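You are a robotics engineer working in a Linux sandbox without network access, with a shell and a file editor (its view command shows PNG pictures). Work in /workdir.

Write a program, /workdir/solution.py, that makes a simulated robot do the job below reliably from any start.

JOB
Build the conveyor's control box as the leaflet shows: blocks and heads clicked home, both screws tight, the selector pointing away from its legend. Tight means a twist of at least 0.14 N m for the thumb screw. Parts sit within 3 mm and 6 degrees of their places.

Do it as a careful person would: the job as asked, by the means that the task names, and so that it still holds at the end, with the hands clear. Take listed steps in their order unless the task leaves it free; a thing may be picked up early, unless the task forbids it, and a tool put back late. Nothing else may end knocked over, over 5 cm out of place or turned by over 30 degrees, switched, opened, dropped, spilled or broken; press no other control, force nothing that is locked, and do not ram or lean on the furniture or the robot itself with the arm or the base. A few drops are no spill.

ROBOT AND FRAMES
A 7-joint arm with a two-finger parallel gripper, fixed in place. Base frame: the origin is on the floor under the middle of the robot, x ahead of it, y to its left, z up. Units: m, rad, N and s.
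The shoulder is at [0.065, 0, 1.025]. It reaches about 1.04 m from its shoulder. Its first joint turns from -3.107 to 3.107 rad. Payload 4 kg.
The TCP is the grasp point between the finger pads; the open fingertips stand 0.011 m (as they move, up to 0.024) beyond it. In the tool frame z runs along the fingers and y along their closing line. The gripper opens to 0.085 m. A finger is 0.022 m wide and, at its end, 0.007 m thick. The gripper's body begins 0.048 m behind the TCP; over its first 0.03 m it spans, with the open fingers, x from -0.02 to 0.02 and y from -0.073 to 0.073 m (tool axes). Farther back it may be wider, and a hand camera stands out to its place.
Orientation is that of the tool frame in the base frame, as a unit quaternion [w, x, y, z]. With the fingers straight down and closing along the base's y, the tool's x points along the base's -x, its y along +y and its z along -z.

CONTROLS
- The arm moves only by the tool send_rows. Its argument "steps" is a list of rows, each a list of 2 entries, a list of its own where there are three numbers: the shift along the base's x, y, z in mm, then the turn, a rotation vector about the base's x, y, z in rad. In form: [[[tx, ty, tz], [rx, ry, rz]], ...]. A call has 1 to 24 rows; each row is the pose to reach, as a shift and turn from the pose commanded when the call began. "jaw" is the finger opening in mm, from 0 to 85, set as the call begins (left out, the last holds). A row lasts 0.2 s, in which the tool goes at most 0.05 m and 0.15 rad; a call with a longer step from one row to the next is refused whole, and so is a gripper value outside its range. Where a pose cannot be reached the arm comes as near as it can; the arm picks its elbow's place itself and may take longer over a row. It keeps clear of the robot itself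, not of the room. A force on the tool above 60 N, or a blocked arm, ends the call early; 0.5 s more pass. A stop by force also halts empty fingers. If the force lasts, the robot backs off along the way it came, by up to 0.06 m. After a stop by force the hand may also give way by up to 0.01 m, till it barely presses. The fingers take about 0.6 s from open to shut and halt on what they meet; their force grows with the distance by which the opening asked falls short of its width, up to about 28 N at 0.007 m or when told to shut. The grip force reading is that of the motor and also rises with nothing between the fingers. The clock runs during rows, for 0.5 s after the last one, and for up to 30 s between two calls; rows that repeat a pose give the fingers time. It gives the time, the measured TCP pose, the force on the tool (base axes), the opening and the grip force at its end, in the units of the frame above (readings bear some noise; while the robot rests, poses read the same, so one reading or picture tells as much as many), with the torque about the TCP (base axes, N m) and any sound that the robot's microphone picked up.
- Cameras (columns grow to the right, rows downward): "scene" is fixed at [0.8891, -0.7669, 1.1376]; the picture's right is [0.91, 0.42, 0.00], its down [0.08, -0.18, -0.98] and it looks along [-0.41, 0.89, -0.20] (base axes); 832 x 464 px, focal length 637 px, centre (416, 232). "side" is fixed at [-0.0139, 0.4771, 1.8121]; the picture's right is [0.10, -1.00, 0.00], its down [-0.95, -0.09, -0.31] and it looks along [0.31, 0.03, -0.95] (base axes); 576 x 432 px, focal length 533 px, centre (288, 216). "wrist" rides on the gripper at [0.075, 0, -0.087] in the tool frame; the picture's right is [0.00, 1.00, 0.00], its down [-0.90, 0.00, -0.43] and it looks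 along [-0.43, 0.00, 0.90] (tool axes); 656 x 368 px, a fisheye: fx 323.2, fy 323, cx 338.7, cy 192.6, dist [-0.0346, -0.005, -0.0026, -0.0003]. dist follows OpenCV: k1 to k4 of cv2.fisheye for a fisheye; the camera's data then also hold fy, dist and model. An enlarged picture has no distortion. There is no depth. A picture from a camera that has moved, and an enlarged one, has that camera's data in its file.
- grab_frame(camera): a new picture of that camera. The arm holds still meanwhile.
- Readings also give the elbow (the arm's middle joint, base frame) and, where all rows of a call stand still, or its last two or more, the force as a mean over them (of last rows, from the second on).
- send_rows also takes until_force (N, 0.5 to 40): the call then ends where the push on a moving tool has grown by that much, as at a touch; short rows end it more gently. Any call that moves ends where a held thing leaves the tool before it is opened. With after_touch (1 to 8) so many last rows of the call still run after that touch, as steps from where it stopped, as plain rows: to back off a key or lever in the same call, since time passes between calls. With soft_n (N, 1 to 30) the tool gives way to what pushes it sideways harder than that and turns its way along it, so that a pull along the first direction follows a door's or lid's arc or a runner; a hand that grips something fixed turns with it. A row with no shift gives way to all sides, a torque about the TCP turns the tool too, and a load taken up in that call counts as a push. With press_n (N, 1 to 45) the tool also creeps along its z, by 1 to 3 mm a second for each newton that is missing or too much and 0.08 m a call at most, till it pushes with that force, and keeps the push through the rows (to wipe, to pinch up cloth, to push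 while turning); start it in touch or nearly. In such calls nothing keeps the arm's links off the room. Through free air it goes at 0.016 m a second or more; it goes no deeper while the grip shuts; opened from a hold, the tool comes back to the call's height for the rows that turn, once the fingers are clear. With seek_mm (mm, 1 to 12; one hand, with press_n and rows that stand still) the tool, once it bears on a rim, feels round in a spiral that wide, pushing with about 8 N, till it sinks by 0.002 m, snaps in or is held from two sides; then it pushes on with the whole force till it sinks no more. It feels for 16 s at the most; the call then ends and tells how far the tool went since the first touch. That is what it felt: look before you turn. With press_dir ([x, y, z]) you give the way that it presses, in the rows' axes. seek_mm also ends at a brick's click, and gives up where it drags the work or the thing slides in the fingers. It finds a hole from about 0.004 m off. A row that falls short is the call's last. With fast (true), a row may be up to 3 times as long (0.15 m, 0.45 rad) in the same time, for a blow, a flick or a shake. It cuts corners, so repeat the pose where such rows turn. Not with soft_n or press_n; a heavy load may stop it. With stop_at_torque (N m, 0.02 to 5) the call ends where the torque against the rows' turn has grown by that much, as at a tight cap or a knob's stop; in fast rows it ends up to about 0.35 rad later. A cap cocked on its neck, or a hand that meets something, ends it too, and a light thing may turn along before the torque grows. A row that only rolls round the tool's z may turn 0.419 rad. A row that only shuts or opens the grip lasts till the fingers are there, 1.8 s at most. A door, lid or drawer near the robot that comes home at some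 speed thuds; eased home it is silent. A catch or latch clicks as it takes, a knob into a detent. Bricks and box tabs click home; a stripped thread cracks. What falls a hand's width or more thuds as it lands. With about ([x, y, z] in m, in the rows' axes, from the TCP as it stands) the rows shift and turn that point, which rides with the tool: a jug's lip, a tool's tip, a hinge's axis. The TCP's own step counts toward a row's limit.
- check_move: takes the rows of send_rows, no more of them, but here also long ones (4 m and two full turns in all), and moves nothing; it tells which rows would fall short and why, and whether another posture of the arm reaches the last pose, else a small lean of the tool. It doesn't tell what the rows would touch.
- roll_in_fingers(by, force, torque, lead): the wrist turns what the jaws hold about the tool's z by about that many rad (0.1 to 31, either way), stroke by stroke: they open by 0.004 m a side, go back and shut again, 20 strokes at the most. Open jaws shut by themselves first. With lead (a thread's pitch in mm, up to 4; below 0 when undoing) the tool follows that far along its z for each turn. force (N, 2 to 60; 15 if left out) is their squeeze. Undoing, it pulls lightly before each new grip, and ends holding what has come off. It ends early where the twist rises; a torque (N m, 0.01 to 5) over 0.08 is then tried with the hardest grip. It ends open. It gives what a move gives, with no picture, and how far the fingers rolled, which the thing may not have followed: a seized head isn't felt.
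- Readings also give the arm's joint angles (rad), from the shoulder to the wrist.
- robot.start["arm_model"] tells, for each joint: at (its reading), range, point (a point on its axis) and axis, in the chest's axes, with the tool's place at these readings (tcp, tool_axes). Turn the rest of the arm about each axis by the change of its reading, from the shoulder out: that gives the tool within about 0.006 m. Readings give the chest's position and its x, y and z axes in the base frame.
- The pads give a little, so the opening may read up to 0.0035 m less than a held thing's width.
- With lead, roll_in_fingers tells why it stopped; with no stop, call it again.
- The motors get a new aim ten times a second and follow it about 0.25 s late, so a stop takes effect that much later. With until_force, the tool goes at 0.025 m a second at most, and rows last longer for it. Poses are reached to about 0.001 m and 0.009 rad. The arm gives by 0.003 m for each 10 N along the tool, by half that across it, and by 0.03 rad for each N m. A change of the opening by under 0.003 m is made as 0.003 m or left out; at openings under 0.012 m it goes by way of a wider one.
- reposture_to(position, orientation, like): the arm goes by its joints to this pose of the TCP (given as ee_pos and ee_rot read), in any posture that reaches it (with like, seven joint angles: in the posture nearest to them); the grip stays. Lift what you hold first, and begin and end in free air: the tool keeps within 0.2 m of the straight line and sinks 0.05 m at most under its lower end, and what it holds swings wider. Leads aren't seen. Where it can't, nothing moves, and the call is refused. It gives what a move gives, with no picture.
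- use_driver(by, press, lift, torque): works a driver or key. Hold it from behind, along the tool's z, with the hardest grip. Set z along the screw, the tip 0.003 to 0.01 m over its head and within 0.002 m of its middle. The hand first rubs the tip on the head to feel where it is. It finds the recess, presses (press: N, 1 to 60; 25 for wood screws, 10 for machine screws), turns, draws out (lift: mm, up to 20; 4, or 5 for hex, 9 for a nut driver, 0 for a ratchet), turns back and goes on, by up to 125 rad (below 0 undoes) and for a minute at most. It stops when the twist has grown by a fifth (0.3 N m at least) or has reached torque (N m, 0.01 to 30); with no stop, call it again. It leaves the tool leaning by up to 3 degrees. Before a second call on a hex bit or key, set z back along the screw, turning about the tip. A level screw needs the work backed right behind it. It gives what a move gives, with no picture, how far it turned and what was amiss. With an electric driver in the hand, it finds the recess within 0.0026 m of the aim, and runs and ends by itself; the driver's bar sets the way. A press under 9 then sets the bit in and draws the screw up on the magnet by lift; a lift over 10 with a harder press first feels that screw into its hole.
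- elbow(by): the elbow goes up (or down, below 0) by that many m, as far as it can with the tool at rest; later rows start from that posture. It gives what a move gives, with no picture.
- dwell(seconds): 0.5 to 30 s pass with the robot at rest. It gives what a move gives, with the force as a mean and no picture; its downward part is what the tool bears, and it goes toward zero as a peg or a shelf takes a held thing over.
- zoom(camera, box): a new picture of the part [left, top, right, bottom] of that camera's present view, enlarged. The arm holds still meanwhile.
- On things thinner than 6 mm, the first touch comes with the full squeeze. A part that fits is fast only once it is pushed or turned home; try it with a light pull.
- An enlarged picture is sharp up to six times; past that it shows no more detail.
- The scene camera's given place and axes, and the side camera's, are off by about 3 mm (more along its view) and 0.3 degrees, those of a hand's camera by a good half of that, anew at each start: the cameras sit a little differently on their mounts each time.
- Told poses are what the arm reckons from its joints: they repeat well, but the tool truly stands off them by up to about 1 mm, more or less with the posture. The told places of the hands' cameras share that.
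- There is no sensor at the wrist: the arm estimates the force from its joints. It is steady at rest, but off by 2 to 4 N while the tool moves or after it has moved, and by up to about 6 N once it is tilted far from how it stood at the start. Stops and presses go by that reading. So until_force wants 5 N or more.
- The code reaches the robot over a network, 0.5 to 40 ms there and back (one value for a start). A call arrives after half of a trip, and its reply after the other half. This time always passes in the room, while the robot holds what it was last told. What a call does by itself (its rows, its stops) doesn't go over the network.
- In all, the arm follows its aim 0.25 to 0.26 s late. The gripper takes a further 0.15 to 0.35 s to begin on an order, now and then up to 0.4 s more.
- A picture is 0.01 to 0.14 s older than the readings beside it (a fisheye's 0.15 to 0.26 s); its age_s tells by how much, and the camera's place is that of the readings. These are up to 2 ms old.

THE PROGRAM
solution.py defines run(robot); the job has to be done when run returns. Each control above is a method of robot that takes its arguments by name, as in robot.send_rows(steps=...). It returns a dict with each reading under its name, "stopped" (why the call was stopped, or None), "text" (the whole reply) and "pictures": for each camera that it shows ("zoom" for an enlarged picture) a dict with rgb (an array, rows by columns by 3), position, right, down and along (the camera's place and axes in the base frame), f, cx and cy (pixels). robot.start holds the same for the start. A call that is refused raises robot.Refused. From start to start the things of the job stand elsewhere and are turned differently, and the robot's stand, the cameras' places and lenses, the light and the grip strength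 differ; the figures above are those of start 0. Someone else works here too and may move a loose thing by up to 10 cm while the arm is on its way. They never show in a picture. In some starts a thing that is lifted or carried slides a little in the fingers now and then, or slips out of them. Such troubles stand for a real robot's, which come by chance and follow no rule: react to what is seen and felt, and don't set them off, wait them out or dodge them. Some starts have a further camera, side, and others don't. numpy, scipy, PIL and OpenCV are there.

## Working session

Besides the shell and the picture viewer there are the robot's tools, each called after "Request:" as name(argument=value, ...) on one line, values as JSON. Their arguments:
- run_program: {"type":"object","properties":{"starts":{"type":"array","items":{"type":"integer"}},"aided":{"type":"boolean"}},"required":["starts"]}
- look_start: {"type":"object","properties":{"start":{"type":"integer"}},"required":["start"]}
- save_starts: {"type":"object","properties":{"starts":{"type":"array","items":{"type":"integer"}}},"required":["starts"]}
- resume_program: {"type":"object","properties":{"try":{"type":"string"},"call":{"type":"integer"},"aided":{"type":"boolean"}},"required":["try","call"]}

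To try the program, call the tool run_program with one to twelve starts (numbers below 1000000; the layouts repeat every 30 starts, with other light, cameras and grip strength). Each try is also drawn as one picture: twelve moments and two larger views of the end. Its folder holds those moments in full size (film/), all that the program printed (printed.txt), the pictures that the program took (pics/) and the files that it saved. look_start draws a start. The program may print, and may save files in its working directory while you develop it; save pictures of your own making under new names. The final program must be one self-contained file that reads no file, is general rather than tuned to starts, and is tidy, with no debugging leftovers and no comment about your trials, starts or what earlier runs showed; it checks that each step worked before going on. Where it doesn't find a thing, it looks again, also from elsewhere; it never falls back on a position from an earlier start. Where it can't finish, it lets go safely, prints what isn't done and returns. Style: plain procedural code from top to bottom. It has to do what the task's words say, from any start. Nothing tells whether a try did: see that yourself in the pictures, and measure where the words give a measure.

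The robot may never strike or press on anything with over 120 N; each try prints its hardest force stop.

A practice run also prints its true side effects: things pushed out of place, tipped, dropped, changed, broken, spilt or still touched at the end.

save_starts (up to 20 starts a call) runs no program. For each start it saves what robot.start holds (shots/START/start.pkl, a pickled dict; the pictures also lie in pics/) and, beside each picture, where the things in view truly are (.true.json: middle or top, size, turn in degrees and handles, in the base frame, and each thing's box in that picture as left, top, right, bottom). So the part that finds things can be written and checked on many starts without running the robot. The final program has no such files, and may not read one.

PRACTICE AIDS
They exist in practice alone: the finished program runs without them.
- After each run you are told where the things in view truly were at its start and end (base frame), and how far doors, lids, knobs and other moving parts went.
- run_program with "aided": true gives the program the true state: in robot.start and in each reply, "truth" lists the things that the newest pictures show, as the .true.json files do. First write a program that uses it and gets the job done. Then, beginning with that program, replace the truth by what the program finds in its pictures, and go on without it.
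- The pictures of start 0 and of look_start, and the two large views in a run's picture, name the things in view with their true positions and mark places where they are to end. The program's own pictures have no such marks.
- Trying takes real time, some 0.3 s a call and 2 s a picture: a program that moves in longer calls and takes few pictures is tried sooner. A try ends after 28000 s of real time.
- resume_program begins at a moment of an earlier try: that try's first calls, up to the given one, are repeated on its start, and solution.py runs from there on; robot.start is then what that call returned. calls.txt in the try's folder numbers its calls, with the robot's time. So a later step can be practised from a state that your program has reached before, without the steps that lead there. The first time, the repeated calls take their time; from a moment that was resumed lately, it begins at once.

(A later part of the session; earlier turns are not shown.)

Request:
run_program(starts=[74,77,78,79,85,86,90,91,92,93,94,95])

```text
start 74: the program ran to its end; ended at 2427 s after 929 calls; force stops 0; side effects: none; picture: runs/027_start74/film.png
truly, at the start (base frame, m): control box base middle [0.595, 0.118, 0.771], turned -94.0 degrees; control box cover middle [0.784, -0.319, 0.769], turned -99.0 degrees; green legend plate middle [0.813, 0.443, 0.742], turned 3.0 degrees; white legend plate middle [0.764, 0.431, 0.745], turned 86.0 degrees; yellow legend plate middle [0.726, 0.149, 0.742], turned -19.0 degrees; green contact block middle [0.478, 0.325, 0.756], turned -157.0 degrees; lamp block middle [0.604, 0.401, 0.756], turned 77.0 degrees; green contact block middle [0.489, 0.159, 0.756], turned -29.0 degrees; green contact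 block middle [0.462, 0.393, 0.756], turned -172.0 degrees; red contact block middle [0.567, 0.478, 0.756], turned -7.0 degrees; red contact block middle [0.449, 0.262, 0.756], turned -164.0 degrees; terminal block middle [0.457, 0.098, 0.754], turned -69.0 degrees; thumb screw middle [0.742, -0.104, 0.754], turned -76.0 degrees; thumb screw middle [0.787, 0.01, 0.754], turned -141.0 degrees; green button head middle [0.432, -0.121, 0.754], turned 93.0 degrees; selector head middle [0.686, -0.089, 0.761], turned -162.0 degrees
truly, at the end (base frame, m): control box base middle [0.594, 0.118, 0.771], turned -94.0 degrees; control box cover middle [0.594, 0.107, 0.781], turned -94.0 degrees; green legend plate middle [0.592, 0.167, 0.808], turned -94.0 degrees; white legend plate middle [0.589, 0.118, 0.808], turned -94.0 degrees; yellow legend plate middle [0.585, 0.071, 0.808], turned -94.0 degrees; green contact block middle [0.598, 0.177, 0.769], turned -94.0 degrees; lamp block middle [0.597, 0.155, 0.769], turned 86.0 degrees; green contact block middle [0.594, 0.107, 0.769], turned 86.0 degrees; green contact block middle [0.595, 0.129, 0.769], turned -94.0 degrees; red contact block middle [0.592, 0.081, 0.769], turned 86.0 degrees; red contact block middle [0.59, 0.059, 0.769], turned -94.0 degrees; terminal block middle [0.589, 0.038, 0.766], turned 87.0 degrees; thumb screw middle [0.588, 0.021, 0.807], turned -98.0 degrees; thumb screw middle [0.601, 0.215, 0.807], turned -126.0 degrees; green button head middle [0.598, 0.166, 0.811], turned 106.0 degrees; selector head middle [0.594, 0.118, 0.819], turned -95.0 degrees
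Trying again: dropped on purpose
Trying again: dropped on purpose
Trying again: dropped on purpose
Trying again: dropped on purpose
Trying again: dropped on purpose
Trying again: no selector head is to be seen
Trying again: no selector head is to be seen
The box is built.

start 77: the program ran to its end; ended at 2966 s after 1204 calls; force stops 0; side effects: none; picture: runs/027_start77/film.png
truly, at the start (base frame, m): control box base middle [0.4, 0.351, 0.771], turned -67.0 degrees; control box cover middle [0.753, 0.215, 0.769], turned -21.0 degrees; green legend plate middle [0.099, 0.377, 0.742], turned 41.0 degrees; white legend plate middle [0.003, 0.615, 0.742], turned -107.0 degrees; yellow legend plate middle [0.156, 0.6, 0.758], turned 58.0 degrees; green contact block middle [0.358, 0.592, 0.756], turned 78.0 degrees; lamp block middle [0.047, 0.53, 0.756], turned 122.0 degrees; green contact block middle [0.462, 0.494, 0.756], turned 133.0 degrees; green contact block middle [0.234, 0.763, 0.756], turned 25.0 degrees; red contact block middle [0.223, 0.454, 0.756], turned 45.0 degrees; red contact block middle [0.333, 0.534, 0.756], turned -34.0 degrees; terminal block middle [0.115, 0.553, 0.754], turned 53.0 degrees; thumb screw middle [0.578, 0.276, 0.754], turned 147.0 degrees; thumb screw middle [0.552, 0.438, 0.754], turned -85.0 degrees; green button head middle [0.676, 0.117, 0.754], turned 106.0 degrees; selector head middle [0.619, 0.312, 0.761], turned 131.0 degrees
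truly, at the end (base frame, m): control box base middle [0.4, 0.351, 0.771], turned -67.0 degrees; control box cover middle [0.404, 0.342, 0.781], turned -67.0 degrees; green legend plate middle [0.376, 0.394, 0.808], turned -68.0 degrees; white legend plate middle [0.395, 0.35, 0.808], turned -67.0 degrees; yellow legend plate middle [0.413, 0.305, 0.808], turned -67.0 degrees; green contact block middle [0.396, 0.362, 0.769], turned 113.0 degrees; lamp block middle [0.386, 0.386, 0.769], turned 112.0 degrees; green contact block middle [0.377, 0.406, 0.769], turned 113.0 degrees; red contact block middle [0.414, 0.317, 0.769], turned 113.0 degrees; red contact block middle [0.423, 0.297, 0.769], turned -67.0 degrees; terminal block middle [0.431, 0.278, 0.766], turned 112.0 degrees; thumb screw middle [0.362, 0.441, 0.807], turned -136.0 degrees; thumb screw middle [0.437, 0.262, 0.807], turned -87.0 degrees; green button head middle [0.381, 0.396, 0.811], turned 133.0 degrees; selector head middle [0.399, 0.352, 0.818], turned -66.0 degrees; red mushroom head middle [0.418, 0.307, 0.821], turned 176.0 degrees
Trying again: dropped on purpose
Trying again: dropped on purpose
Trying again: dropped on purpose
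Trying again: dropped on purpose
Trying again: dropped on purpose
Trying again: stopped in row 15: the held thing left the tool; the commanded pose is now the measured one
Trying again: dropped on purpose
Trying again: dropped on purpose
Trying again: dropped on purpose
The box is built.

start 78: the program ran to its end; ended at 2261 s after 934 calls; force stops 0; side effects: none; picture: runs/027_start78/film.png
truly, at the start (base frame, m): control box base middle [0.329, 0.423, 0.771], turned -48.0 degrees; control box cover middle [0.679, 0.296, 0.769], turned 102.0 degrees; green legend plate middle [0.211, 0.601, 0.745], turned 33.0 degrees; white legend plate middle [0.076, 0.425, 0.742], turned -128.0 degrees; yellow legend plate middle [0.193, 0.662, 0.758], turned 1.0 degrees; green contact block middle [0.05, 0.612, 0.756], turned -48.0 degrees; lamp block middle [0.08, 0.504, 0.756], turned -75.0 degrees; green contact block middle [-0.053, 0.723, 0.756], turned -83.0 degrees; green contact block middle [0.173, 0.329, 0.756], turned 17.0 degrees; red contact block middle [0.017, 0.528, 0.756], turned -77.0 degrees; red contact block middle [0.272, 0.825, 0.756], turned 170.0 degrees; terminal block middle [0.234, 0.753, 0.754], turned -15.0 degrees; thumb screw middle [0.359, 0.221, 0.754], turned 160.0 degrees; thumb screw middle [0.336, 0.529, 0.754], turned -29.0 degrees; green button head middle [0.443, 0.1, 0.754], turned 114.0 degrees; selector head middle [0.502, 0.027, 0.761], turned 72.0 degrees
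truly, at the end (base frame, m): control box base middle [0.329, 0.423, 0.771], turned -48.0 degrees; control box cover middle [0.337, 0.416, 0.781], turned -48.0 degrees; green legend plate middle [0.293, 0.456, 0.808], turned -48.0 degrees; white legend plate middle [0.325, 0.42, 0.808], turned -48.0 degrees; yellow legend plate middle [0.358, 0.385, 0.808], turned -48.0 degrees; green contact block middle [0.336, 0.415, 0.769], turned -48.0 degrees; lamp block middle [0.304, 0.451, 0.769], turned -48.0 degrees; green contact block middle [0.322, 0.431, 0.769], turned -48.0 degrees; green contact block middle [0.289, 0.467, 0.769], turned 132.0 degrees; red contact block middle [0.369, 0.38, 0.769], turned -48.0 degrees; red contact block middle [0.354, 0.396, 0.769], turned 132.0 degrees; terminal block middle [0.383, 0.364, 0.766], turned -48.0 degrees; thumb screw middle [0.394, 0.351, 0.807], turned 150.0 degrees; thumb screw middle [0.264, 0.495, 0.807], turned -60.0 degrees; green button head middle [0.297, 0.459, 0.811], turned -176.0 degrees; selector head middle [0.329, 0.424, 0.818], turned -47.0 degrees
Trying again: dropped on purpose
Trying again: dropped on purpose
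Trying again: dropped on purpose
Trying again: the cover has been moved
Trying again: dropped on purpose
Trying again: dropped on purpose
Trying again: dropped on purpose
Trying again: the button head is not in the fingers
Trying again: dropped on purpose
Trying again: the selector head has been moved
The box is built.

start 79: the program ran to its end; ended at 8498 s after 2870 calls; force stops 0; side effects: none; picture: runs/027_start79/film.png
truly, at the start (base frame, m): control box base middle [0.443, 0.354, 0.771], turned -45.0 degrees; control box cover middle [0.591, 0.369, 0.769], turned -44.0 degrees; green legend plate middle [0.095, 0.459, 0.742], turned 54.0 degrees; white legend plate middle [0.219, 0.663, 0.753], turned 152.0 degrees; yellow legend plate middle [0.465, 0.551, 0.742], turned -175.0 degrees; green contact block middle [0.02, 0.58, 0.756], turned 70.0 degrees; lamp block middle [0.247, 0.336, 0.756], turned -62.0 degrees; green contact block middle [0.333, 0.305, 0.756], turned -122.0 degrees; green contact block middle [0.299, 0.509, 0.756], turned -158.0 degrees; red contact block middle [0.28, 0.773, 0.756], turned -106.0 degrees; red contact block middle [0.136, 0.679, 0.756], turned 114.0 degrees; terminal block middle [0.425, 0.677, 0.754], turned 86.0 degrees; thumb screw middle [0.591, 0.267, 0.754], turned -44.0 degrees; thumb screw middle [0.468, 0.147, 0.754], turned 7.0 degrees; green button head middle [0.342, 0.213, 0.754], turned -124.0 degrees; selector head middle [0.687, -0.007, 0.761], turned 153.0 degrees
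truly, at the end (base frame, m): control box base middle [0.443, 0.356, 0.771], turned -45.0 degrees; control box cover middle [0.243, 0.377, 0.769], turned 75.0 degrees; green legend plate middle [0.095, 0.459, 0.742], turned 54.0 degrees; white legend plate middle [0.219, 0.663, 0.753], turned 152.0 degrees; yellow legend plate middle [0.465, 0.551, 0.742], turned -175.0 degrees; green contact block middle [0.451, 0.348, 0.769], turned -45.0 degrees; lamp block middle [0.417, 0.382, 0.769], turned -45.0 degrees; green contact block middle [0.401, 0.397, 0.769], turned -45.0 degrees; green contact block middle [0.435, 0.364, 0.769], turned 135.0 degrees; red contact block middle [0.469, 0.33, 0.769], turned 135.0 degrees; red contact block middle [0.485, 0.314, 0.769], turned -45.0 degrees; terminal block middle [0.499, 0.299, 0.766], turned -45.0 degrees; thumb screw middle [0.591, 0.267, 0.754], turned -44.0 degrees; thumb screw middle [0.468, 0.147, 0.754], turned 7.0 degrees; green button head middle [0.196, 0.054, 0.061], turned -110.0 degrees; selector head middle [0.687, -0.007, 0.761], turned 153.0 degrees
Trying again: dropped on purpose
Trying again: dropped on purpose
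Trying again: the cover does not go on its seat
Trying again: the cover does not go on its seat
Trying again: the cover does not go on its seat
Trying again: the cover does not go on its seat
Trying again: the cover does not go on its seat
Trying again: the cover does not go on its seat
Trying again: the cover does not go on its seat
Not done: cover, screw, screw, green plate, white plate, yellow plate, button head, selector head, mushroom head

start 85: the program ran to its end; ended at 2325 s after 984 calls; force stops 0; side effects: none; picture: runs/027_start85/film.png
truly, at the start (base frame, m): control box base middle [0.504, 0.57, 0.771], turned -54.0 degrees; control box cover middle [0.769, 0.342, 0.769], turned 57.0 degrees; green legend plate middle [0.264, 0.641, 0.742], turned 121.0 degrees; white legend plate middle [0.209, 0.469, 0.742], turned -65.0 degrees; yellow legend plate middle [0.121, 0.495, 0.742], turned 176.0 degrees; green contact block middle [0.196, 0.608, 0.756], turned 49.0 degrees; lamp block middle [0.252, 0.363, 0.756], turned -15.0 degrees; green contact block middle [0.12, 0.586, 0.756], turned -154.0 degrees; green contact block middle [0.022, 0.736, 0.756], turned -24.0 degrees; red contact block middle [0.318, 0.547, 0.756], turned 43.0 degrees; red contact block middle [0.321, 0.441, 0.756], turned 155.0 degrees; terminal block middle [0.388, 0.736, 0.754], turned 29.0 degrees; thumb screw middle [0.613, 0.035, 0.754], turned -42.0 degrees; thumb screw middle [0.445, 0.204, 0.754], turned 54.0 degrees; green button head middle [0.46, 0.317, 0.754], turned 11.0 degrees; selector head middle [0.521, 0.36, 0.761], turned 58.0 degrees
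truly, at the end (base frame, m): control box base middle [0.496, 0.529, 0.771], turned -38.0 degrees; control box cover middle [0.505, 0.522, 0.781], turned -38.0 degrees; green legend plate middle [0.455, 0.553, 0.808], turned -38.0 degrees; white legend plate middle [0.493, 0.524, 0.808], turned -38.0 degrees; yellow legend plate middle [0.531, 0.495, 0.808], turned -38.0 degrees; green contact block middle [0.449, 0.566, 0.769], turned 142.0 degrees; lamp block middle [0.467, 0.552, 0.769], turned 142.0 degrees; green contact block middle [0.487, 0.536, 0.769], turned 142.0 degrees; green contact block middle [0.505, 0.522, 0.769], turned 142.0 degrees; red contact block middle [0.525, 0.507, 0.769], turned -38.0 degrees; red contact block middle [0.543, 0.493, 0.769], turned 142.0 degrees; terminal block middle [0.559, 0.48, 0.766], turned -38.0 degrees; thumb screw middle [0.573, 0.47, 0.807], turned -3.0 degrees; thumb screw middle [0.419, 0.589, 0.807], turned 59.0 degrees; green button head middle [0.458, 0.558, 0.811], turned 127.0 degrees; selector head middle [0.496, 0.528, 0.819], turned -38.0 degrees
Trying again: dropped on purpose
Trying again: dropped on purpose
Trying again: dropped on purpose
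Trying again: dropped on purpose
Trying again: dropped on purpose
Trying again: stopped in row 7: the held thing left the tool; the commanded pose is now the measured one
Trying again: dropped on purpose
The box is built.

start 86: the program ran to its end; ended at 2354 s after 811 calls; force stops 0; side effects: none; picture: runs/027_start86/film.png
truly, at the start (base frame, m): control box base middle [0.421, 0.53, 0.771], turned 142.0 degrees; control box cover middle [0.777, 0.26, 0.769], turned -34.0 degrees; green legend plate middle [0.02, 0.653, 0.742], turned 157.0 degrees; white legend plate middle [0.042, 0.709, 0.742], turned -134.0 degrees; yellow legend plate middle [0.251, 0.651, 0.742], turned 66.0 degrees; green contact block middle [0.309, 0.316, 0.756], turned -103.0 degrees; lamp block middle [0.328, 0.461, 0.756], turned 87.0 degrees; green contact block middle [0.137, 0.694, 0.756], turned -76.0 degrees; green contact block middle [0.451, 0.326, 0.756], turned -122.0 degrees; red contact block middle [0.259, 0.527, 0.756], turned -33.0 degrees; red contact block middle [0.273, 0.355, 0.756], turned -174.0 degrees; terminal block middle [0.16, 0.57, 0.754], turned -16.0 degrees; thumb screw middle [0.679, 0.405, 0.754], turned -85.0 degrees; thumb screw middle [0.602, 0.346, 0.754], turned 19.0 degrees; green button head middle [0.394, 0.288, 0.754], turned -53.0 degrees; selector head middle [0.552, 0.137, 0.761], turned 124.0 degrees
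truly, at the end (base frame, m): control box base middle [0.422, 0.531, 0.771], turned 142.0 degrees; control box cover middle [0.562, 0.371, 0.778], turned 51.0 degrees; green legend plate middle [0.02, 0.653, 0.742], turned 157.0 degrees; white legend plate middle [0.042, 0.709, 0.742], turned -134.0 degrees; yellow legend plate middle [0.251, 0.651, 0.742], turned 66.0 degrees; green contact block middle [0.468, 0.494, 0.769], turned 142.0 degrees; lamp block middle [0.451, 0.508, 0.769], turned 142.0 degrees; green contact block middle [0.43, 0.524, 0.769], turned -37.0 degrees; green contact block middle [0.413, 0.537, 0.769], turned -38.0 degrees; red contact block middle [0.375, 0.567, 0.769], turned -38.0 degrees; red contact block middle [0.392, 0.553, 0.769], turned -38.0 degrees; terminal block middle [0.358, 0.58, 0.766], turned -38.0 degrees; thumb screw middle [0.679, 0.405, 0.754], turned -85.0 degrees; thumb screw middle [0.602, 0.346, 0.754], turned 19.0 degrees; green button head middle [0.394, 0.288, 0.754], turned -53.0 degrees; selector head middle [0.552, 0.137, 0.761], turned 124.0 degrees
Trying again: dropped on purpose
Trying again: dropped on purpose
Trying again: no cover is to be seen
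Trying again: no cover is to be seen
Trying again: no cover is to be seen
Trying again: no cover is to be seen
Trying again: no cover is to be seen
Trying again: no cover is to be seen
Trying again: no cover is to be seen
Not done: cover, screw, screw, green plate, white plate, yellow plate, button head, selector head, mushroom head

start 90: the program ran to its end; ended at 4061 s after 1471 calls; force stops 3, the hardest at 68 N; side effects: none; picture: runs/027_start90/film.png
truly, at the start (base frame, m): control box base middle [0.239, 0.456, 0.771], turned 41.0 degrees; control box cover middle [0.657, 0.274, 0.769], turned -45.0 degrees; green legend plate middle [0.244, 0.599, 0.745], turned 100.0 degrees; white legend plate middle [0.193, 0.83, 0.742], turned 47.0 degrees; yellow legend plate middle [0.088, 0.726, 0.742], turned 143.0 degrees; green contact block middle [0.171, 0.615, 0.756], turned -136.0 degrees; lamp block middle [0.405, 0.385, 0.756], turned -6.0 degrees; green contact block middle [0.42, 0.548, 0.756], turned -117.0 degrees; green contact block middle [0.417, 0.289, 0.756], turned 173.0 degrees; red contact block middle [0.424, 0.614, 0.756], turned 107.0 degrees; red contact block middle [0.091, 0.523, 0.756], turned -76.0 degrees; terminal block middle [-0.005, 0.659, 0.754], turned 165.0 degrees; thumb screw middle [0.507, 0.405, 0.754], turned -68.0 degrees; thumb screw middle [0.443, 0.456, 0.754], turned 73.0 degrees; green button head middle [0.618, 0.43, 0.754], turned 82.0 degrees; selector head middle [0.481, 0.095, 0.761], turned -77.0 degrees
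truly, at the end (base frame, m): control box base middle [0.332, 0.328, 0.771], turned 43.0 degrees; control box cover middle [0.657, 0.274, 0.769], turned -45.0 degrees; green legend plate middle [0.244, 0.599, 0.745], turned 100.0 degrees; white legend plate middle [0.193, 0.83, 0.742], turned 47.0 degrees; yellow legend plate middle [0.088, 0.726, 0.742], turned 143.0 degrees; green contact block middle [0.324, 0.321, 0.769], turned -137.0 degrees; lamp block middle [0.305, 0.303, 0.769], turned 43.0 degrees; green contact block middle [0.289, 0.288, 0.769], turned -137.0 degrees; green contact block middle [0.309, 0.479, 0.757], turned -136.0 degrees; red contact block middle [0.384, 0.376, 0.764], turned -137.0 degrees; red contact block middle [0.353, 0.5, 0.746], turned 101.0 degrees; terminal block middle [-0.005, 0.659, 0.754], turned 165.0 degrees; thumb screw middle [0.507, 0.405, 0.754], turned -68.0 degrees; thumb screw middle [0.443, 0.456, 0.754], turned 73.0 degrees; green button head middle [0.618, 0.43, 0.754], turned 82.0 degrees; selector head middle [0.481, 0.095, 0.761], turned -77.0 degrees
Trying again: dropped on purpose
Trying again: dropped on purpose
Trying again: the arm fell short of its goal
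Trying again: stopped in row 9: the held thing left the tool; the commanded pose is now the measured one
Trying again: stopped in row 11: the arm was blocked (arm near the robot's body); the commanded pose is now the measured one
Trying again: stopped in row 10: the arm was blocked (arm near the robot's body); the commanded pose is now the measured one
Trying again: stopped in row 3: the arm was blocked (arm near the robot's body); the commanded pose is now the measured one
Trying again: the arm fell short of its goal
Trying again: stopped in row 3: the force on the tool passed its limit at 67 N (the readings are from after the stop); the commanded pose is now the measured one
Not done: red block, red block, terminal block, cover, screw, screw, green plate, white plate, yellow plate, button head, selector head, mushroom head

start 91: the program ran to its end; ended at 1291 s after 574 calls; force stops 0; side effects: none; picture: runs/027_start91/film.png
truly, at the start (base frame, m): control box base middle [0.527, 0.123, 0.771], turned -85.0 degrees; control box cover middle [0.679, -0.284, 0.769], turned 70.0 degrees; green legend plate middle [0.448, 0.323, 0.742], turned -35.0 degrees; white legend plate middle [0.42, 0.262, 0.742], turned 129.0 degrees; yellow legend plate middle [0.497, 0.418, 0.742], turned -23.0 degrees; green contact block middle [0.443, 0.578, 0.756], turned 40.0 degrees; lamp block middle [0.554, 0.643, 0.756], turned 118.0 degrees; green contact block middle [0.341, 0.485, 0.756], turned 40.0 degrees; green contact block middle [0.646, 0.226, 0.756], turned -124.0 degrees; red contact block middle [0.634, 0.305, 0.756], turned -71.0 degrees; red contact block middle [0.436, 0.48, 0.756], turned -80.0 degrees; terminal block middle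 [0.359, 0.19, 0.754], turned -22.0 degrees; thumb screw middle [0.569, -0.138, 0.754], turned -147.0 degrees; thumb screw middle [0.376, 0.055, 0.754], turned -86.0 degrees; green button head middle [0.342, -0.086, 0.754], turned -132.0 degrees; selector head middle [0.394, -0.363, 0.761], turned 70.0 degrees
truly, at the end (base frame, m): control box base middle [0.526, 0.123, 0.771], turned -85.0 degrees; control box cover middle [0.527, 0.113, 0.781], turned -85.0 degrees; green legend plate middle [0.517, 0.171, 0.808], turned -85.0 degrees; white legend plate middle [0.521, 0.123, 0.808], turned -85.0 degrees; yellow legend plate middle [0.525, 0.075, 0.808], turned -85.0 degrees; green contact block middle [0.527, 0.112, 0.769], turned 95.0 degrees; lamp block middle [0.523, 0.16, 0.769], turned 95.0 degrees; green contact block middle [0.521, 0.182, 0.769], turned 95.0 degrees; green contact block middle [0.525, 0.134, 0.769], turned -85.0 degrees; red contact block middle [0.529, 0.086, 0.769], turned -85.0 degrees; red contact block middle [0.531, 0.065, 0.769], turned -85.0 degrees; terminal block middle [0.533, 0.044, 0.766], turned 95.0 degrees; thumb screw middle [0.517, 0.22, 0.807], turned -138.0 degrees; thumb screw middle [0.535, 0.027, 0.807], turned -114.0 degrees; green button head middle [0.522, 0.171, 0.811], turned -118.0 degrees; selector head middle [0.526, 0.123, 0.818], turned -83.0 degrees
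Trying again: dropped on purpose
The box is built.

start 92: the program ran to its end; ended at 1831 s after 748 calls; force stops 0; side effects: none; picture: runs/027_start92/film.png
truly, at the start (base frame, m): control box base middle [0.459, 0.05, 0.771], turned -91.0 degrees; control box cover middle [0.61, -0.174, 0.769], turned -96.0 degrees; green legend plate middle [0.423, 0.513, 0.742], turned 164.0 degrees; white legend plate middle [0.57, -0.005, 0.742], turned -88.0 degrees; yellow legend plate middle [0.345, 0.474, 0.742], turned 18.0 degrees; green contact block middle [0.371, 0.139, 0.756], turned -131.0 degrees; lamp block middle [0.55, 0.108, 0.756], turned -45.0 degrees; green contact block middle [0.427, 0.276, 0.756], turned 165.0 degrees; green contact block middle [0.306, 0.153, 0.756], turned -154.0 degrees; red contact block middle [0.379, 0.382, 0.756], turned 57.0 degrees; red contact block middle [0.311, 0.346, 0.756], turned -17.0 degrees; terminal block middle [0.374, 0.198, 0.754], turned -151.0 degrees; thumb screw middle [0.367, -0.028, 0.754], turned -63.0 degrees; thumb screw middle [0.373, 0.02, 0.754], turned -115.0 degrees; green button head middle [0.511, -0.331, 0.754], turned -105.0 degrees; selector head middle [0.339, -0.196, 0.761], turned -120.0 degrees
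truly, at the end (base frame, m): control box base middle [0.458, 0.05, 0.771], turned -91.0 degrees; control box cover middle [0.61, -0.174, 0.769], turned -96.0 degrees; green legend plate middle [0.423, 0.513, 0.742], turned 164.0 degrees; white legend plate middle [0.57, -0.005, 0.742], turned -88.0 degrees; yellow legend plate middle [0.345, 0.474, 0.742], turned 18.0 degrees; green contact block middle [0.459, 0.109, 0.769], turned -91.0 degrees; lamp block middle [0.459, 0.087, 0.769], turned 89.0 degrees; green contact block middle [0.458, 0.039, 0.769], turned -91.0 degrees; green contact block middle [0.458, 0.061, 0.769], turned -90.0 degrees; red contact block middle [0.589, 0.146, 0.746], turned -85.0 degrees; red contact block middle [0.457, 0.013, 0.769], turned -91.0 degrees; terminal block middle [0.457, -0.03, 0.766], turned -91.0 degrees; thumb screw middle [0.367, -0.028, 0.754], turned -63.0 degrees; thumb screw middle [0.373, 0.02, 0.754], turned -115.0 degrees; green button head middle [0.511, -0.331, 0.754], turned -105.0 degrees; selector head middle [0.339, -0.196, 0.761], turned -120.0 degrees
Trying again: dropped on purpose
Trying again: dropped on purpose
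Trying again: dropped on purpose
Trying again: dropped on purpose
Trying again: the terminal block is not in the fingers
Trying again: the terminal block is not in the fingers
Trying again: the base is not in the fingers
Trying again: the base is not in the fingers
Trying again: the base is not in the fingers
Trying again: the base is not in the fingers
Trying again: the base is not in the fingers
Trying again: the base is not in the fingers
Trying again: the base is not in the fingers
Trying again: the base is not in the fingers
Not done: terminal block, cover, screw, screw, green plate, white plate, yellow plate, button head, selector head, mushroom head

start 93: the program ran to its end; ended at 1780 s after 748 calls; force stops 0; side effects: none; picture: runs/027_start93/film.png
truly, at the start (base frame, m): control box base middle [0.32, 0.471, 0.771], turned -125.0 degrees; control box cover middle [0.761, 0.333, 0.769], turned -174.0 degrees; green legend plate middle [0.239, 0.688, 0.754], turned 48.0 degrees; white legend plate middle [0.431, 0.625, 0.742], turned 32.0 degrees; yellow legend plate middle [0.137, 0.817, 0.742], turned 26.0 degrees; green contact block middle [0.255, 0.55, 0.756], turned -86.0 degrees; lamp block middle [0.036, 0.542, 0.756], turned -161.0 degrees; green contact block middle [0.067, 0.584, 0.756], turned -33.0 degrees; green contact block middle [0.298, 0.28, 0.756], turned -106.0 degrees; red contact block middle [0.128, 0.417, 0.756], turned -124.0 degrees; red contact block middle [0.194, 0.628, 0.756], turned -88.0 degrees; terminal block middle [0.137, 0.542, 0.754], turned 152.0 degrees; thumb screw middle [0.725, 0.162, 0.754], turned 96.0 degrees; thumb screw middle [0.494, 0.441, 0.754], turned 12.0 degrees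; green button head middle [0.403, 0.248, 0.754], turned 100.0 degrees; selector head middle [0.66, 0.195, 0.761], turned -161.0 degrees
truly, at the end (base frame, m): control box base middle [0.32, 0.472, 0.771], turned -125.0 degrees; control box cover middle [0.314, 0.463, 0.781], turned -125.0 degrees; green legend plate middle [0.343, 0.514, 0.808], turned -125.0 degrees; white legend plate middle [0.316, 0.476, 0.808], turned -125.0 degrees; yellow legend plate middle [0.289, 0.436, 0.808], turned -125.0 degrees; green contact block middle [0.354, 0.52, 0.769], turned -125.0 degrees; lamp block middle [0.341, 0.502, 0.769], turned -125.0 degrees; green contact block middle [0.326, 0.481, 0.769], turned -126.0 degrees; green contact block middle [0.314, 0.463, 0.769], turned 55.0 degrees; red contact block middle [0.299, 0.442, 0.769], turned -125.0 degrees; red contact block middle [0.286, 0.424, 0.769], turned -125.0 degrees; terminal block middle [0.274, 0.407, 0.766], turned 54.0 degrees; thumb screw middle [0.264, 0.393, 0.807], turned 115.0 degrees; thumb screw middle [0.376, 0.551, 0.807], turned 22.0 degrees; green button head middle [0.348, 0.511, 0.811], turned -157.0 degrees; selector head middle [0.32, 0.472, 0.818], turned -124.0 degrees
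Trying again: dropped on purpose
Trying again: dropped on purpose
Trying again: dropped on purpose
Trying again: dropped on purpose
Trying again: dropped on purpose
The box is built.

start 94: the program ran to its end; ended at 2248 s after 766 calls; force stops 0; side effects: none; picture: runs/027_start94/film.png
truly, at the start (base frame, m): control box base middle [0.554, 0.135, 0.771], turned 178.0 degrees; control box cover middle [0.699, -0.093, 0.769], turned -101.0 degrees; green legend plate middle [0.502, 0.496, 0.742], turned -132.0 degrees; white legend plate middle [0.849, 0.341, 0.742], turned -38.0 degrees; yellow legend plate middle [0.804, 0.394, 0.745], turned 111.0 degrees; green contact block middle [0.493, 0.297, 0.756], turned -40.0 degrees; lamp block middle [0.519, 0.002, 0.756], turned -132.0 degrees; green contact block middle [0.623, 0.329, 0.756], turned -158.0 degrees; green contact block middle [0.536, 0.389, 0.756], turned 68.0 degrees; red contact block middle [0.535, 0.23, 0.756], turned -40.0 degrees; red contact block middle [0.439, 0.222, 0.756], turned 79.0 degrees; terminal block middle [0.605, 0.4, 0.754], turned -24.0 degrees; thumb screw middle [0.501, -0.102, 0.754], turned -31.0 degrees; thumb screw middle [0.6, 0.046, 0.754], turned 54.0 degrees; green button head middle [0.467, -0.276, 0.754], turned -25.0 degrees; selector head middle [0.667, -0.384, 0.761], turned 31.0 degrees
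truly, at the end (base frame, m): control box base middle [0.554, 0.135, 0.771], turned 178.0 degrees; control box cover middle [0.575, 0.019, 0.77], turned -160.0 degrees; green legend plate middle [0.502, 0.496, 0.742], turned -132.0 degrees; white legend plate middle [0.849, 0.341, 0.742], turned -38.0 degrees; yellow legend plate middle [0.804, 0.394, 0.745], turned 111.0 degrees; green contact block middle [0.543, 0.135, 0.769], turned -1.0 degrees; lamp block middle [0.591, 0.134, 0.769], turned 178.0 degrees; green contact block middle [0.565, 0.135, 0.769], turned 179.0 degrees; green contact block middle [0.613, 0.133, 0.769], turned -2.0 degrees; red contact block middle [0.517, 0.136, 0.769], turned -2.0 degrees; red contact block middle [0.495, 0.136, 0.769], turned -2.0 degrees; terminal block middle [0.474, 0.137, 0.766], turned -2.0 degrees; thumb screw middle [0.501, -0.102, 0.754], turned -31.0 degrees; thumb screw middle [0.578, 0.059, 0.75], turned -3.0 degrees; green button head middle [0.467, -0.276, 0.754], turned -25.0 degrees; selector head middle [0.667, -0.384, 0.761], turned 31.0 degrees
Trying again: dropped on purpose
Trying again: no cover is to be seen
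Trying again: no cover is to be seen
Trying again: no cover is to be seen
Trying again: no cover is to be seen
Trying again: no cover is to be seen
Trying again: no cover is to be seen
Trying again: no cover is to be seen
Not done: cover, screw, screw, green plate, white plate, yellow plate, button head, selector head, mushroom head

start 95: the program ran to its end; ended at 3949 s after 1309 calls; force stops 0; side effects: none; picture: runs/027_start95/film.png
truly, at the start (base frame, m): control box base middle [0.387, 0.494, 0.771], turned 141.0 degrees; control box cover middle [0.649, 0.324, 0.769], turned 136.0 degrees; green legend plate middle [0.171, 0.648, 0.751], turned -102.0 degrees; white legend plate middle [0.065, 0.526, 0.742], turned -122.0 degrees; yellow legend plate middle [0.198, 0.451, 0.742], turned -20.0 degrees; green contact block middle [0.269, 0.377, 0.756], turned 94.0 degrees; lamp block middle [0.259, 0.821, 0.756], turned -19.0 degrees; green contact block middle [0.024, 0.592, 0.756], turned 41.0 degrees; green contact block middle [0.339, 0.682, 0.756], turned 54.0 degrees; red contact block middle [0.323, 0.418, 0.756], turned -79.0 degrees; red contact block middle [0.082, 0.637, 0.756], turned -141.0 degrees; terminal block middle [-0.035, 0.624, 0.754], turned -159.0 degrees; thumb screw middle [0.742, 0.137, 0.754], turned -145.0 degrees; thumb screw middle [0.545, 0.46, 0.754], turned -39.0 degrees; green button head middle [0.393, 0.261, 0.754], turned -85.0 degrees; selector head middle [0.696, 0.084, 0.761], turned 127.0 degrees
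truly, at the end (base frame, m): control box base middle [0.386, 0.493, 0.771], turned 141.0 degrees; control box cover middle [0.377, 0.5, 0.781], turned 141.0 degrees; green legend plate middle [0.426, 0.468, 0.808], turned 141.0 degrees; white legend plate middle [0.389, 0.498, 0.808], turned 141.0 degrees; yellow legend plate middle [0.352, 0.528, 0.808], turned 141.0 degrees; green contact block middle [0.377, 0.5, 0.769], turned 142.0 degrees; lamp block middle [0.415, 0.47, 0.769], turned -39.0 degrees; green contact block middle [0.432, 0.457, 0.769], turned -39.0 degrees; green contact block middle [0.394, 0.487, 0.769], turned 141.0 degrees; red contact block middle [0.357, 0.517, 0.769], turned -39.0 degrees; red contact block middle [0.34, 0.53, 0.769], turned -39.0 degrees; terminal block middle [0.323, 0.543, 0.766], turned -39.0 degrees; thumb screw middle [0.31, 0.554, 0.807], turned -126.0 degrees; thumb screw middle [0.461, 0.433, 0.807], turned -95.0 degrees; green button head middle [0.423, 0.464, 0.811], turned 175.0 degrees; selector head middle [0.593, 0.142, 0.777], turned 131.0 degrees
Trying again: dropped on purpose
Trying again: dropped on purpose
Trying again: dropped on purpose
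Trying again: dropped on purpose
Trying again: dropped on purpose
Trying again: dropped on purpose
Trying again: dropped on purpose
Trying again: no selector head is to be seen
Trying again: the selector head cannot be grasped
Trying again: the selector head cannot be grasped
Trying again: the selector head cannot be grasped
Trying again: no selector head is to be seen
Trying again: the selector head cannot be grasped
Trying again: the selector head cannot be grasped
Not done: selector head, mushroom head
```

```bash
cd /workdir; grep -H DROPPED runs/027_start*/log.txt | sed 's/runs.027_start//; s/.log.txt//; s/DROPPED//' | cut -c1-80 | paste - - | column -t -s$'\t' | cut -c1-170; awk '$1>=200' runs/027_start79/log.txt | grep -v "elbow\|  base \[" | cut -c1-200 | sed -n 1,200p | grep -n "DROPPED cover" 
```

```text
39:291 DROPPED cover up 120 at [34.  1.] [0.47 0.33]bash: column: command not found
```

View /workdir/runs/027_start79/film.png

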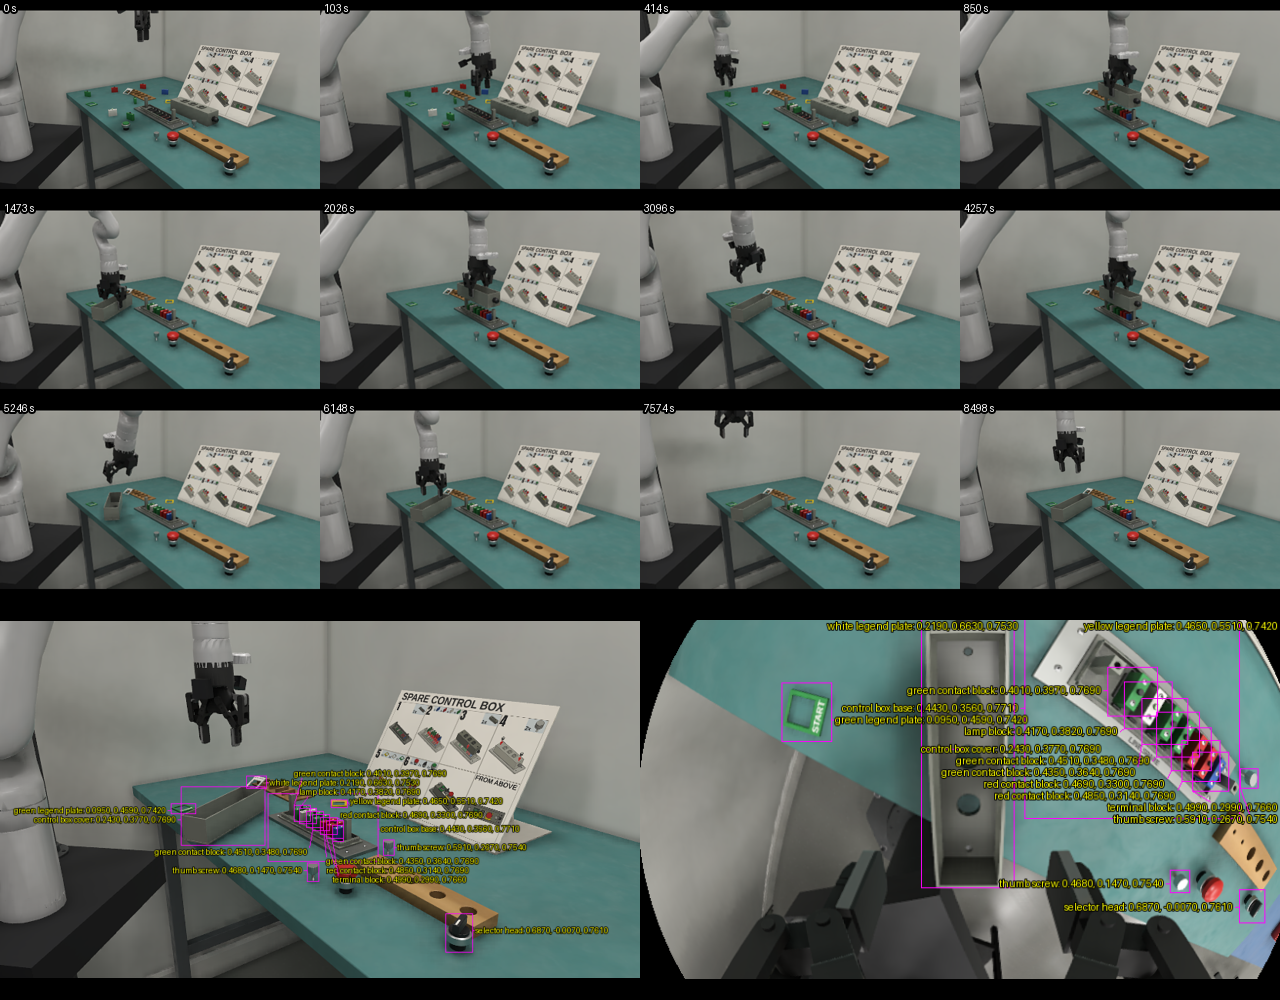

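```bash
cd /workdir && grep -H DROPPED runs/027_start*/log.txt | sed 's/runs.027_start//; s/.log.txt//; s/DROPPED//; s/\] \[.*/]/' | tr -s ' ' | paste - - - - | cut -c1-200; grep -n DROPPED runs/027_start90/log.txt; awk '$1>=150' runs/027_start90/log.txt | grep -v "elbow\|[0-9] base \[\|seated?" | cut -c1-170 | sed -n 1,75p
```

```text
74:232 cover up 104 at [490. -37.]	74:290 screw up 120 at [-96. -2.]	74:462 green plate up 113 at [-47. -5.]	74:493 white plate up 90 at [-325. 139.]
74:619 selector head up 120 at [67. 36.]	77:112 lamp block up 110 at [-209. -166.]	77:374 screw up 125 at [20. 67.]	77:539 screw up 120 at [68. 43.]
77:745 green plate up 104 at [-57. -34.]	77:856 yellow plate up 95 at [-279. -218.]	77:932 button head up 69 at [322. 165.]	77:1064 selector head up 120 at [41. 63.]
77:1168 mushroom head up 135 at [ 56. -13.]	78:176 red block up 76 at [37. 0.]	78:264 terminal block up 110 at [-130. -53.]	78:365 cover up 125 at [339. 169.]
78:671 white plate up 105 at [-173. -186.]	78:735 yellow plate up 49 at [-261. -88.]	78:782 button head up 120 at [ 43. -32.]	78:854 selector head up 121 at [ 0. -0.]
79:100 green block up 65 at [-212. 7.]	79:291 cover up 120 at [34. 1.]	85:125 lamp block up 105 at [ -59. -120.]	85:317 cover up 135 at [319. 2.]
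85:480 screw up 120 at [97. -0.]	85:593 white plate up 105 at [-107. -127.]	85:675 yellow plate up 104 at [ -73. -100.]	85:817 button head up 69 at [ 102. -189.]
86:61 green block up 105 at [-49. 141.]	86:282 cover up 140 at [-222. 37.]	90:58 green block up 110 at [ 70. -25.]	90:203 red block up 76 at [36. -0.]
91:492 button head up 119 at [-34. -12.]	92:82 lamp block up 110 at [-60. 90.]	92:175 red block up 105 at [-71. -20.]	92:284 red block up 110 at [30. -0.]
92:383 terminal block up 99 at [80. 0.]	93:124 green block up 110 at [10. -0.]	93:269 cover up 120 at [-5. 99.]	93:324 screw up 119 at [-81. 112.]
93:565 green plate up 100 at [ -51. -147.]	93:641 yellow plate up 99 at [-129. -307.]	94:224 cover up 120 at [-50. 124.]	95:243 cover up 125 at [-268. -12.]
95:361 screw up 120 at [-137. -60.]	95:594 green plate up 101 at [385. 157.]	95:644 white plate up 109 at [199. 127.]	95:725 yellow plate up 104 at [95. 97.]
95:771 button head up 120 at [-108. 102.]	95:894 selector head up 135 at [-442. 112.]		
15:58 DROPPED green block up 110 at [ 70. -25.] [0.31 0.48]
74:203 DROPPED red block up 76 at [36. -0.] [0.27 0.48]
152 ==== step 2 green block real 1282 s cpu 262 s clock 368.9
156 identify green block [170.9 616.  740.4] yaw 43.9 tilt 0.0 0.87
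156 plan 0.13 width 36/50 lean 0.0 roll -0.63 False
158 before grip [ 0.02 -0.19 -0.  ] 0.84
161 gripped 36.0 42.3 [-1.0, -1.7, 2.0] [0.26 0.56 0.76]
164 in hand [ 0.7 -1.  -0. ] [ 0.1 -1.1 -0. ] 0.7 0.7
166 touch [0.02 0.34 1.13] [-2.6, -1.3, 3.7]
167 pressed {} [ 0.12  0.14 -0.07] [-1.7, -3.2, 24.0] 1
171 ==== step 3 green block real 1360 s cpu 271 s clock 409.2
175 identify green block [416.6 290.2 740.2] yaw -7.0 tilt 0.0 0.85
175 plan 0.14 width 36/50 lean 0.0 roll -0.81 False
177 before grip [-0.05 -0.15  0.  ] 0.81
180 gripped 36.0 41.6 [-2.1, 0.8, 1.7] [0.15 0.13 0.23]
183 in hand [ 0.2 -0.9  0. ] [ 0.   0.5 -0. ] 0.71 0.71
185 touch [0.23 0.49 1.25] [-1.1, -0.1, 1.7]
186 pressed {} [-0.07 -0.01 -0.15] [-2.8, -3.4, 25.0] 1
190 ==== step 4 red block real 1443 s cpu 281 s clock 450.2
194 identify red block [424.3 614.8 740.7] yaw -73.0 tilt 0.0 0.84
194 plan 0.27 width 36/50 lean 0.07 roll 0.86 False
196 before grip [-0.27  0.14 -0.  ] 0.87
200 gripped 36.0 42.1 [-0.8, -0.6, 2.2] [ 0.06 -0.09  0.24]
203 DROPPED red block up 76 at [36. -0.] [0.27 0.48]
204 MISHAP dropped on purpose
214 identify base [238.5 457.3 740.5] yaw 41.3 tilt 0.0 0.71
218 identify red block [265.8 481.4 748.4] yaw -138.3 tilt 0.0 0.34
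218    searched [('red block', '[265.8 481.4 748.4] yaw -138.3 tilt 0.0', 0.34, 667)]
218 plan 0.86 width 36/50 lean 0.0 roll -0.44 False
220 before grip [ 0.04 -0.15 -0.  ] 0.48
227 gripped 36.0 41.8 [-0.3, 1.0, -0.1] [ 0.34 -0.15  0.59]
230 in hand [ 0.2 -0.8 -0. ] [ 0.  -2.5 -0. ] 0.42 0.42
232 in hand [-1.7 -0.8 -0.1] [ 0.  -4.7 -0. ] 0.42 0.42
234 in hand [-0.2  0.6 -0. ] [ 0.  -1.5 -0. ] 0.4 0.4
239 touch [-0.59  0.31 -4.06] [-2.4, 0.3, 1.3]
240 pressed {} [-0.49 -0.19 -5.06] [-3.2, -3.0, 24.9] 0
241 pressed {} [-0.49 -0.29 -5.36] [0.8, 0.9, 11.3] 0
243 travel fell short [0.01 0.01] [1.351, 0.696, 0.232, 1.709, -0.148, 0.623, -0.344]
247 in hand [ 0.1 -0.5  0. ] [ 0.  -1.4 -0. ] 0.43 0.43
249 in hand [ 0.2 -0.6  0. ] [ 0.   0.8 -0. ] 0.44 0.44
251 touch [ 0.1  -0.04 -4.16] [-2.4, -0.4, 3.0]
252 pressed {} [-0.3   1.06 -5.26] [-2.2, -2.4, 23.7] 0
253 pressed {} [-0.4   1.16 -5.36] [0.2, -0.4, 9.8] 0
255 travel fell short [0.01 0.  ] [1.22, 0.684, 0.012, 1.723, 0.12, 0.6, -0.576]
259 in hand [ 1.  -0.8  0.2] [-0.   4.1 -0. ] 0.45 0.45
261 in hand [-1.4  0.7 -0.1] [-0.  -4.5 -0. ] 0.44 0.44
263 in hand [ 0.3 -0.8  0. ] [-0.   1.6  0. ] 0.43 0.43
265 touch [-0.03  0.11 -4.29] [-0.6, -1.1, 2.4]
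266 pressed {} [-0.13  0.31 -5.09] [-2.4, -4.1, 24.9] 0
267 pressed {} [-0.53 -1.39 -6.09] [-1.4, -0.2, 11.4] 0
269 travel fell short [0.01 0.02] [0.829, 0.623, -0.066, 1.899, 0.108, 0.503, -0.229]
273 in hand [-0.   0.8 -0. ] [-0.  -1.5  0. ] 0.44 0.44
278 touch [-0.4  -0.3   6.68] [-1.4, -0.6, -13.1]
285 identify red block [356.1 354.7 742.8] yaw -142.5 tilt 0.0 0.23
285    searched [('white plate', '[343.7 382.3 850.2] yaw 43.4 tilt 129.9', 0.56, 1768), ('white plate', '[343.5 382.9 850.5] yaw 42.5 tilt 128.7', 0.55, 1938), ('white p
289 identify white plate [343.  380.9 850.6] yaw 43.7 tilt 129.0 0.25
289    searched [('white plate', '[368.7 384.9 846.5] yaw 43.3 tilt 156.2', 0.41, 2256), ('white plate', '[368.3 384.7 847. ] yaw 44.8 tilt 153.2', 0.41, 2270), ('white p
293 identify white plate [362.3 386.4 845.9] yaw -48.2 tilt 149.8 0.26
293    searched [('white plate', '[398.7 391.5 810. ] yaw 42.6 tilt 154.9', 0.43, 1805), ('white plate', '[398.7 391.2 810.6] yaw 41.2 tilt 151.5', 0.38, 1798), ('white p
293 find: not there white plate
297 identify base [237.1 455.  738.8] yaw 45.6 tilt 2.3 0.06
319 survey [('leaflet', '[497.  647.3 745.8] yaw -47.3 tilt 60.0', 55118), ('cover', '[648.3 282.9 740.7] yaw -45.0 tilt 0.0', 16171), ('base', '[330.9 328.9 739.4] yaw 4
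323 identify base [331.3 328.9 740. ] yaw 42.7 tilt 0.0 0.69
345 survey [('leaflet', '[496.9 647.3 745.6] yaw -47.3 tilt 60.0', 59425), ('cover', '[648.5 282.9 740.5] yaw -45.0 tilt 0.0', 15435), ('drilled rack', '[570.8 190.8 741.
349 identify red block [ 90.8 523.8 740.1] yaw 104.1 tilt 0.0 0.87
353 identify mushroom head [572.4 259.8 740.7] yaw 2.7 tilt 0.0 0.91
357 identify red block [ 90.7 523.8 740.6] yaw 104.0 tilt 0.0 0.87
361 identify base [331.3 329.1 740.3] yaw 42.7 tilt 0.0 0.73
384 survey [('leaflet', '[496.8 647.  746. ] yaw -47.3 tilt 60.0', 70207), ('cover', '[648.4 283.  740.5] yaw -45.0 tilt 0.0', 16866), ('drilled rack', '[570.8 191.1 741.
389 identify red block [ 90.7 523.8 740.7] yaw -75.9 tilt 0.0 0.85
389 plan 0.79 width 36/50 lean 0.0 roll 0.3 False
391 before grip [-0.09  0.47 -0.  ] 0.88
397 gripped 36.0 41.4 [-0.8, 0.2, 0.9] [ 0.36 -0.42  0.08]
400 travel fell short [0. 0.] [1.133, 0.682, 0.401, 1.78, -0.367, 0.756, 0.208]
403 MISHAP the arm fell short of its goal
404 travel fell short [0.   0.01] [1.192, 0.759, 0.0, 1.63, -0.003, 0.754, -0.443]
408 in hand [-0.3 -1.2  3.6] [ 0.  -1.4 -0. ] 0.79 0.54
```

```bash
cd /workdir && sed -n 201,245p runs/027_start90/trace.txt | grep -v "zoom\|grab_frame" | sed 's/\[[-0-9., ]*\] \(\[[^]]*\] [Ns][ot]\)/\1/' | cut -c1-190; grep -c snap runs/027_start90/trace.txt; grep  "heard" runs/027_start90/trace.txt | sed 's/ .*\[.heard/ heard/' | cut -c1-40 | paste -s
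```

```text
201 send_rows 5 {} [0.4243, 0.614, 0.7956] [1.2, -0.5, 0.1] 0.036 [] None
202 send_rows 18 {} [0.2653, 0.4802, 0.8159] [0.3, -0.5, 1.8] 0.036 [] None
203 send_rows 2 {'jaw': 44.0} [0.2652, 0.4798, 0.805] [-0.1, 0.9, -0.9] 0.0449 [] None
204 send_rows 2 {'jaw': 0.0} [0.2652, 0.4798, 0.8051] [-0.1, 0.9, -0.7] 0.0 [] None
205 send_rows 2 {} [0.2652, 0.4798, 0.8051] [-0.2, 0.9, -0.8] 0.0 [] None
206 send_rows 2 {'jaw': 8.0} [0.2652, 0.4798, 0.8051] [-0.1, 1.0, -0.6] 0.0081 [] None
207 send_rows 6 {} [0.263, 0.4781, 0.8501] [-0.5, 0.2, -0.8] 0.0081 [] None
208 send_rows 2 {'jaw': 30.0} [0.263, 0.4781, 0.8501] [-0.4, 0.2, -0.9] 0.03 [] None
209 send_rows 6 {} [0.263, 0.478, 0.9404] [-0.2, -0.3, -0.2] 0.03 [] None
210 send_rows 10 {'jaw': 85.0} [0.2383, 0.4593, 0.9431] [0.0, 0.8, -0.7] 0.0852 [] None
212 send_rows 11 {'jaw': 85.0} [0.2395, 0.3675, 0.9178] [1.1, -1.3, -0.6] 0.0852 [] None
213 elbow 0 {'by': 0.3} [0.2399, 0.3677, 0.918] [-0.8, -1.6, -0.6] 0.0852 [] None
215 send_rows 9 {'jaw': 85.0} [0.2718, 0.4251, 0.8595] [-1.2, -1.6, -0.5] 0.0852 [] None
217 send_rows 11 {'jaw': 85.0} [0.2362, 0.4631, 0.8691] [-0.9, -0.1, -0.3] 0.0852 [] None
219 send_rows 11 {'jaw': 49.8} [0.2661, 0.4818, 0.8293] [-2.4, -1.4, 0.7] 0.0504 [] None
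221 send_rows 3 {} [0.2655, 0.4813, 0.8141] [0.4, -0.7, 2.9] 0.0504 [] None
222 send_rows 5 {'until_force': 10} [0.2654, 0.4811, 0.7854] [-2.3, -0.3, 2.2] 0.0504 [] None
223 send_rows 2 {} [0.2667, 0.4811, 0.7847] [-1.4, -0.3, 2.3] 0.0504 [] None
224 send_rows 2 {} [0.266, 0.4814, 0.7853] [-1.4, 0.1, 1.0] 0.0504 [] None
225 send_rows 2 {} [0.2653, 0.4814, 0.7853] [-1.6, -0.1, 0.1] 0.0504 [] None
226 send_rows 2 {} [0.2662, 0.4814, 0.7854] [-0.5, 0.3, 0.1] 0.0504 [] None
227 send_rows 2 {'jaw': 0.0} [0.2662, 0.4812, 0.7854] [-0.3, 1.0, -0.1] 0.036 [] None
228 send_rows 5 {} [0.2663, 0.4816, 0.8048] [-0.2, -1.2, -3.2] 0.036 [] None
229 send_rows 6 {} [0.266, 0.4814, 0.8063] [-0.6, 0.2, 2.2] 0.036 [] None
231 send_rows 6 {} [0.2662, 0.4806, 0.8065] [-1.8, -0.7, 1.5] 0.036 [] None
233 send_rows 7 {} [0.2669, 0.4795, 0.8062] [-0.2, -0.3, -0.7] 0.036 [] None
235 send_rows 2 {} [0.266, 0.4795, 0.7987] [-0.1, 0.9, 0.0] 0.036 [] None
236 send_rows 2 {} [0.2663, 0.4794, 0.7975] [0.5, 0.5, 1.8] 0.036 [] None
237 send_rows 2 {} [0.2665, 0.4804, 0.7974] [-0.1, 0.3, 2.1] 0.036 [] None
238 send_rows 2 {} [0.2665, 0.4805, 0.7975] [-0.2, 0.4, 2.2] 0.036 [] None
239 send_rows 6 {'until_force': 6} [0.2656, 0.4802, 0.7857] [-2.4, 0.3, 1.3] 0.036 [] None
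240 send_rows 8 {'press_dir': [-0.0583861808112755, -0.1363669456496814, -0.9889363528682975], 'press_n': 24} [0.2657, 0.4797, 0.7847] [-3.2, -3.0, 24.9] 0.036 [] None
241 send_rows 8 {'press_dir': [-0.0, -0.0, -1.0], 'press_n': 24, 'seek_mm': 2} [0.2657, 0.4796, 0.7844] [0.8, 0.9, 11.3] 0.036 [] None
242 send_rows 4 {} [0.2621, 0.4782, 0.7908] [-1.5, -0.6, -14.3] 0.036 [] None
243 send_rows 7 {} [0.2668, 0.4802, 0.8121] [-1.9, -0.7, 0.5] 0.036 [] None
244 send_rows 8 {} [0.2666, 0.4797, 0.9604] [0.1, 0.5, -0.4] 0.036 [] None
245 reposture_to 0 {'position': [0.26618945173720043, 0.4798936616225266, 0.9604], 'orientation': [-0.025814025023402926, 0.9334973073033997, 0.35082638647205405, 0.06955041282662618], 'like
4
121 heard: snap'] None	148 heard: snap'] None	167 heard: snap'] None	186 heard: snap'] None	1045 heard: pop'] None
```

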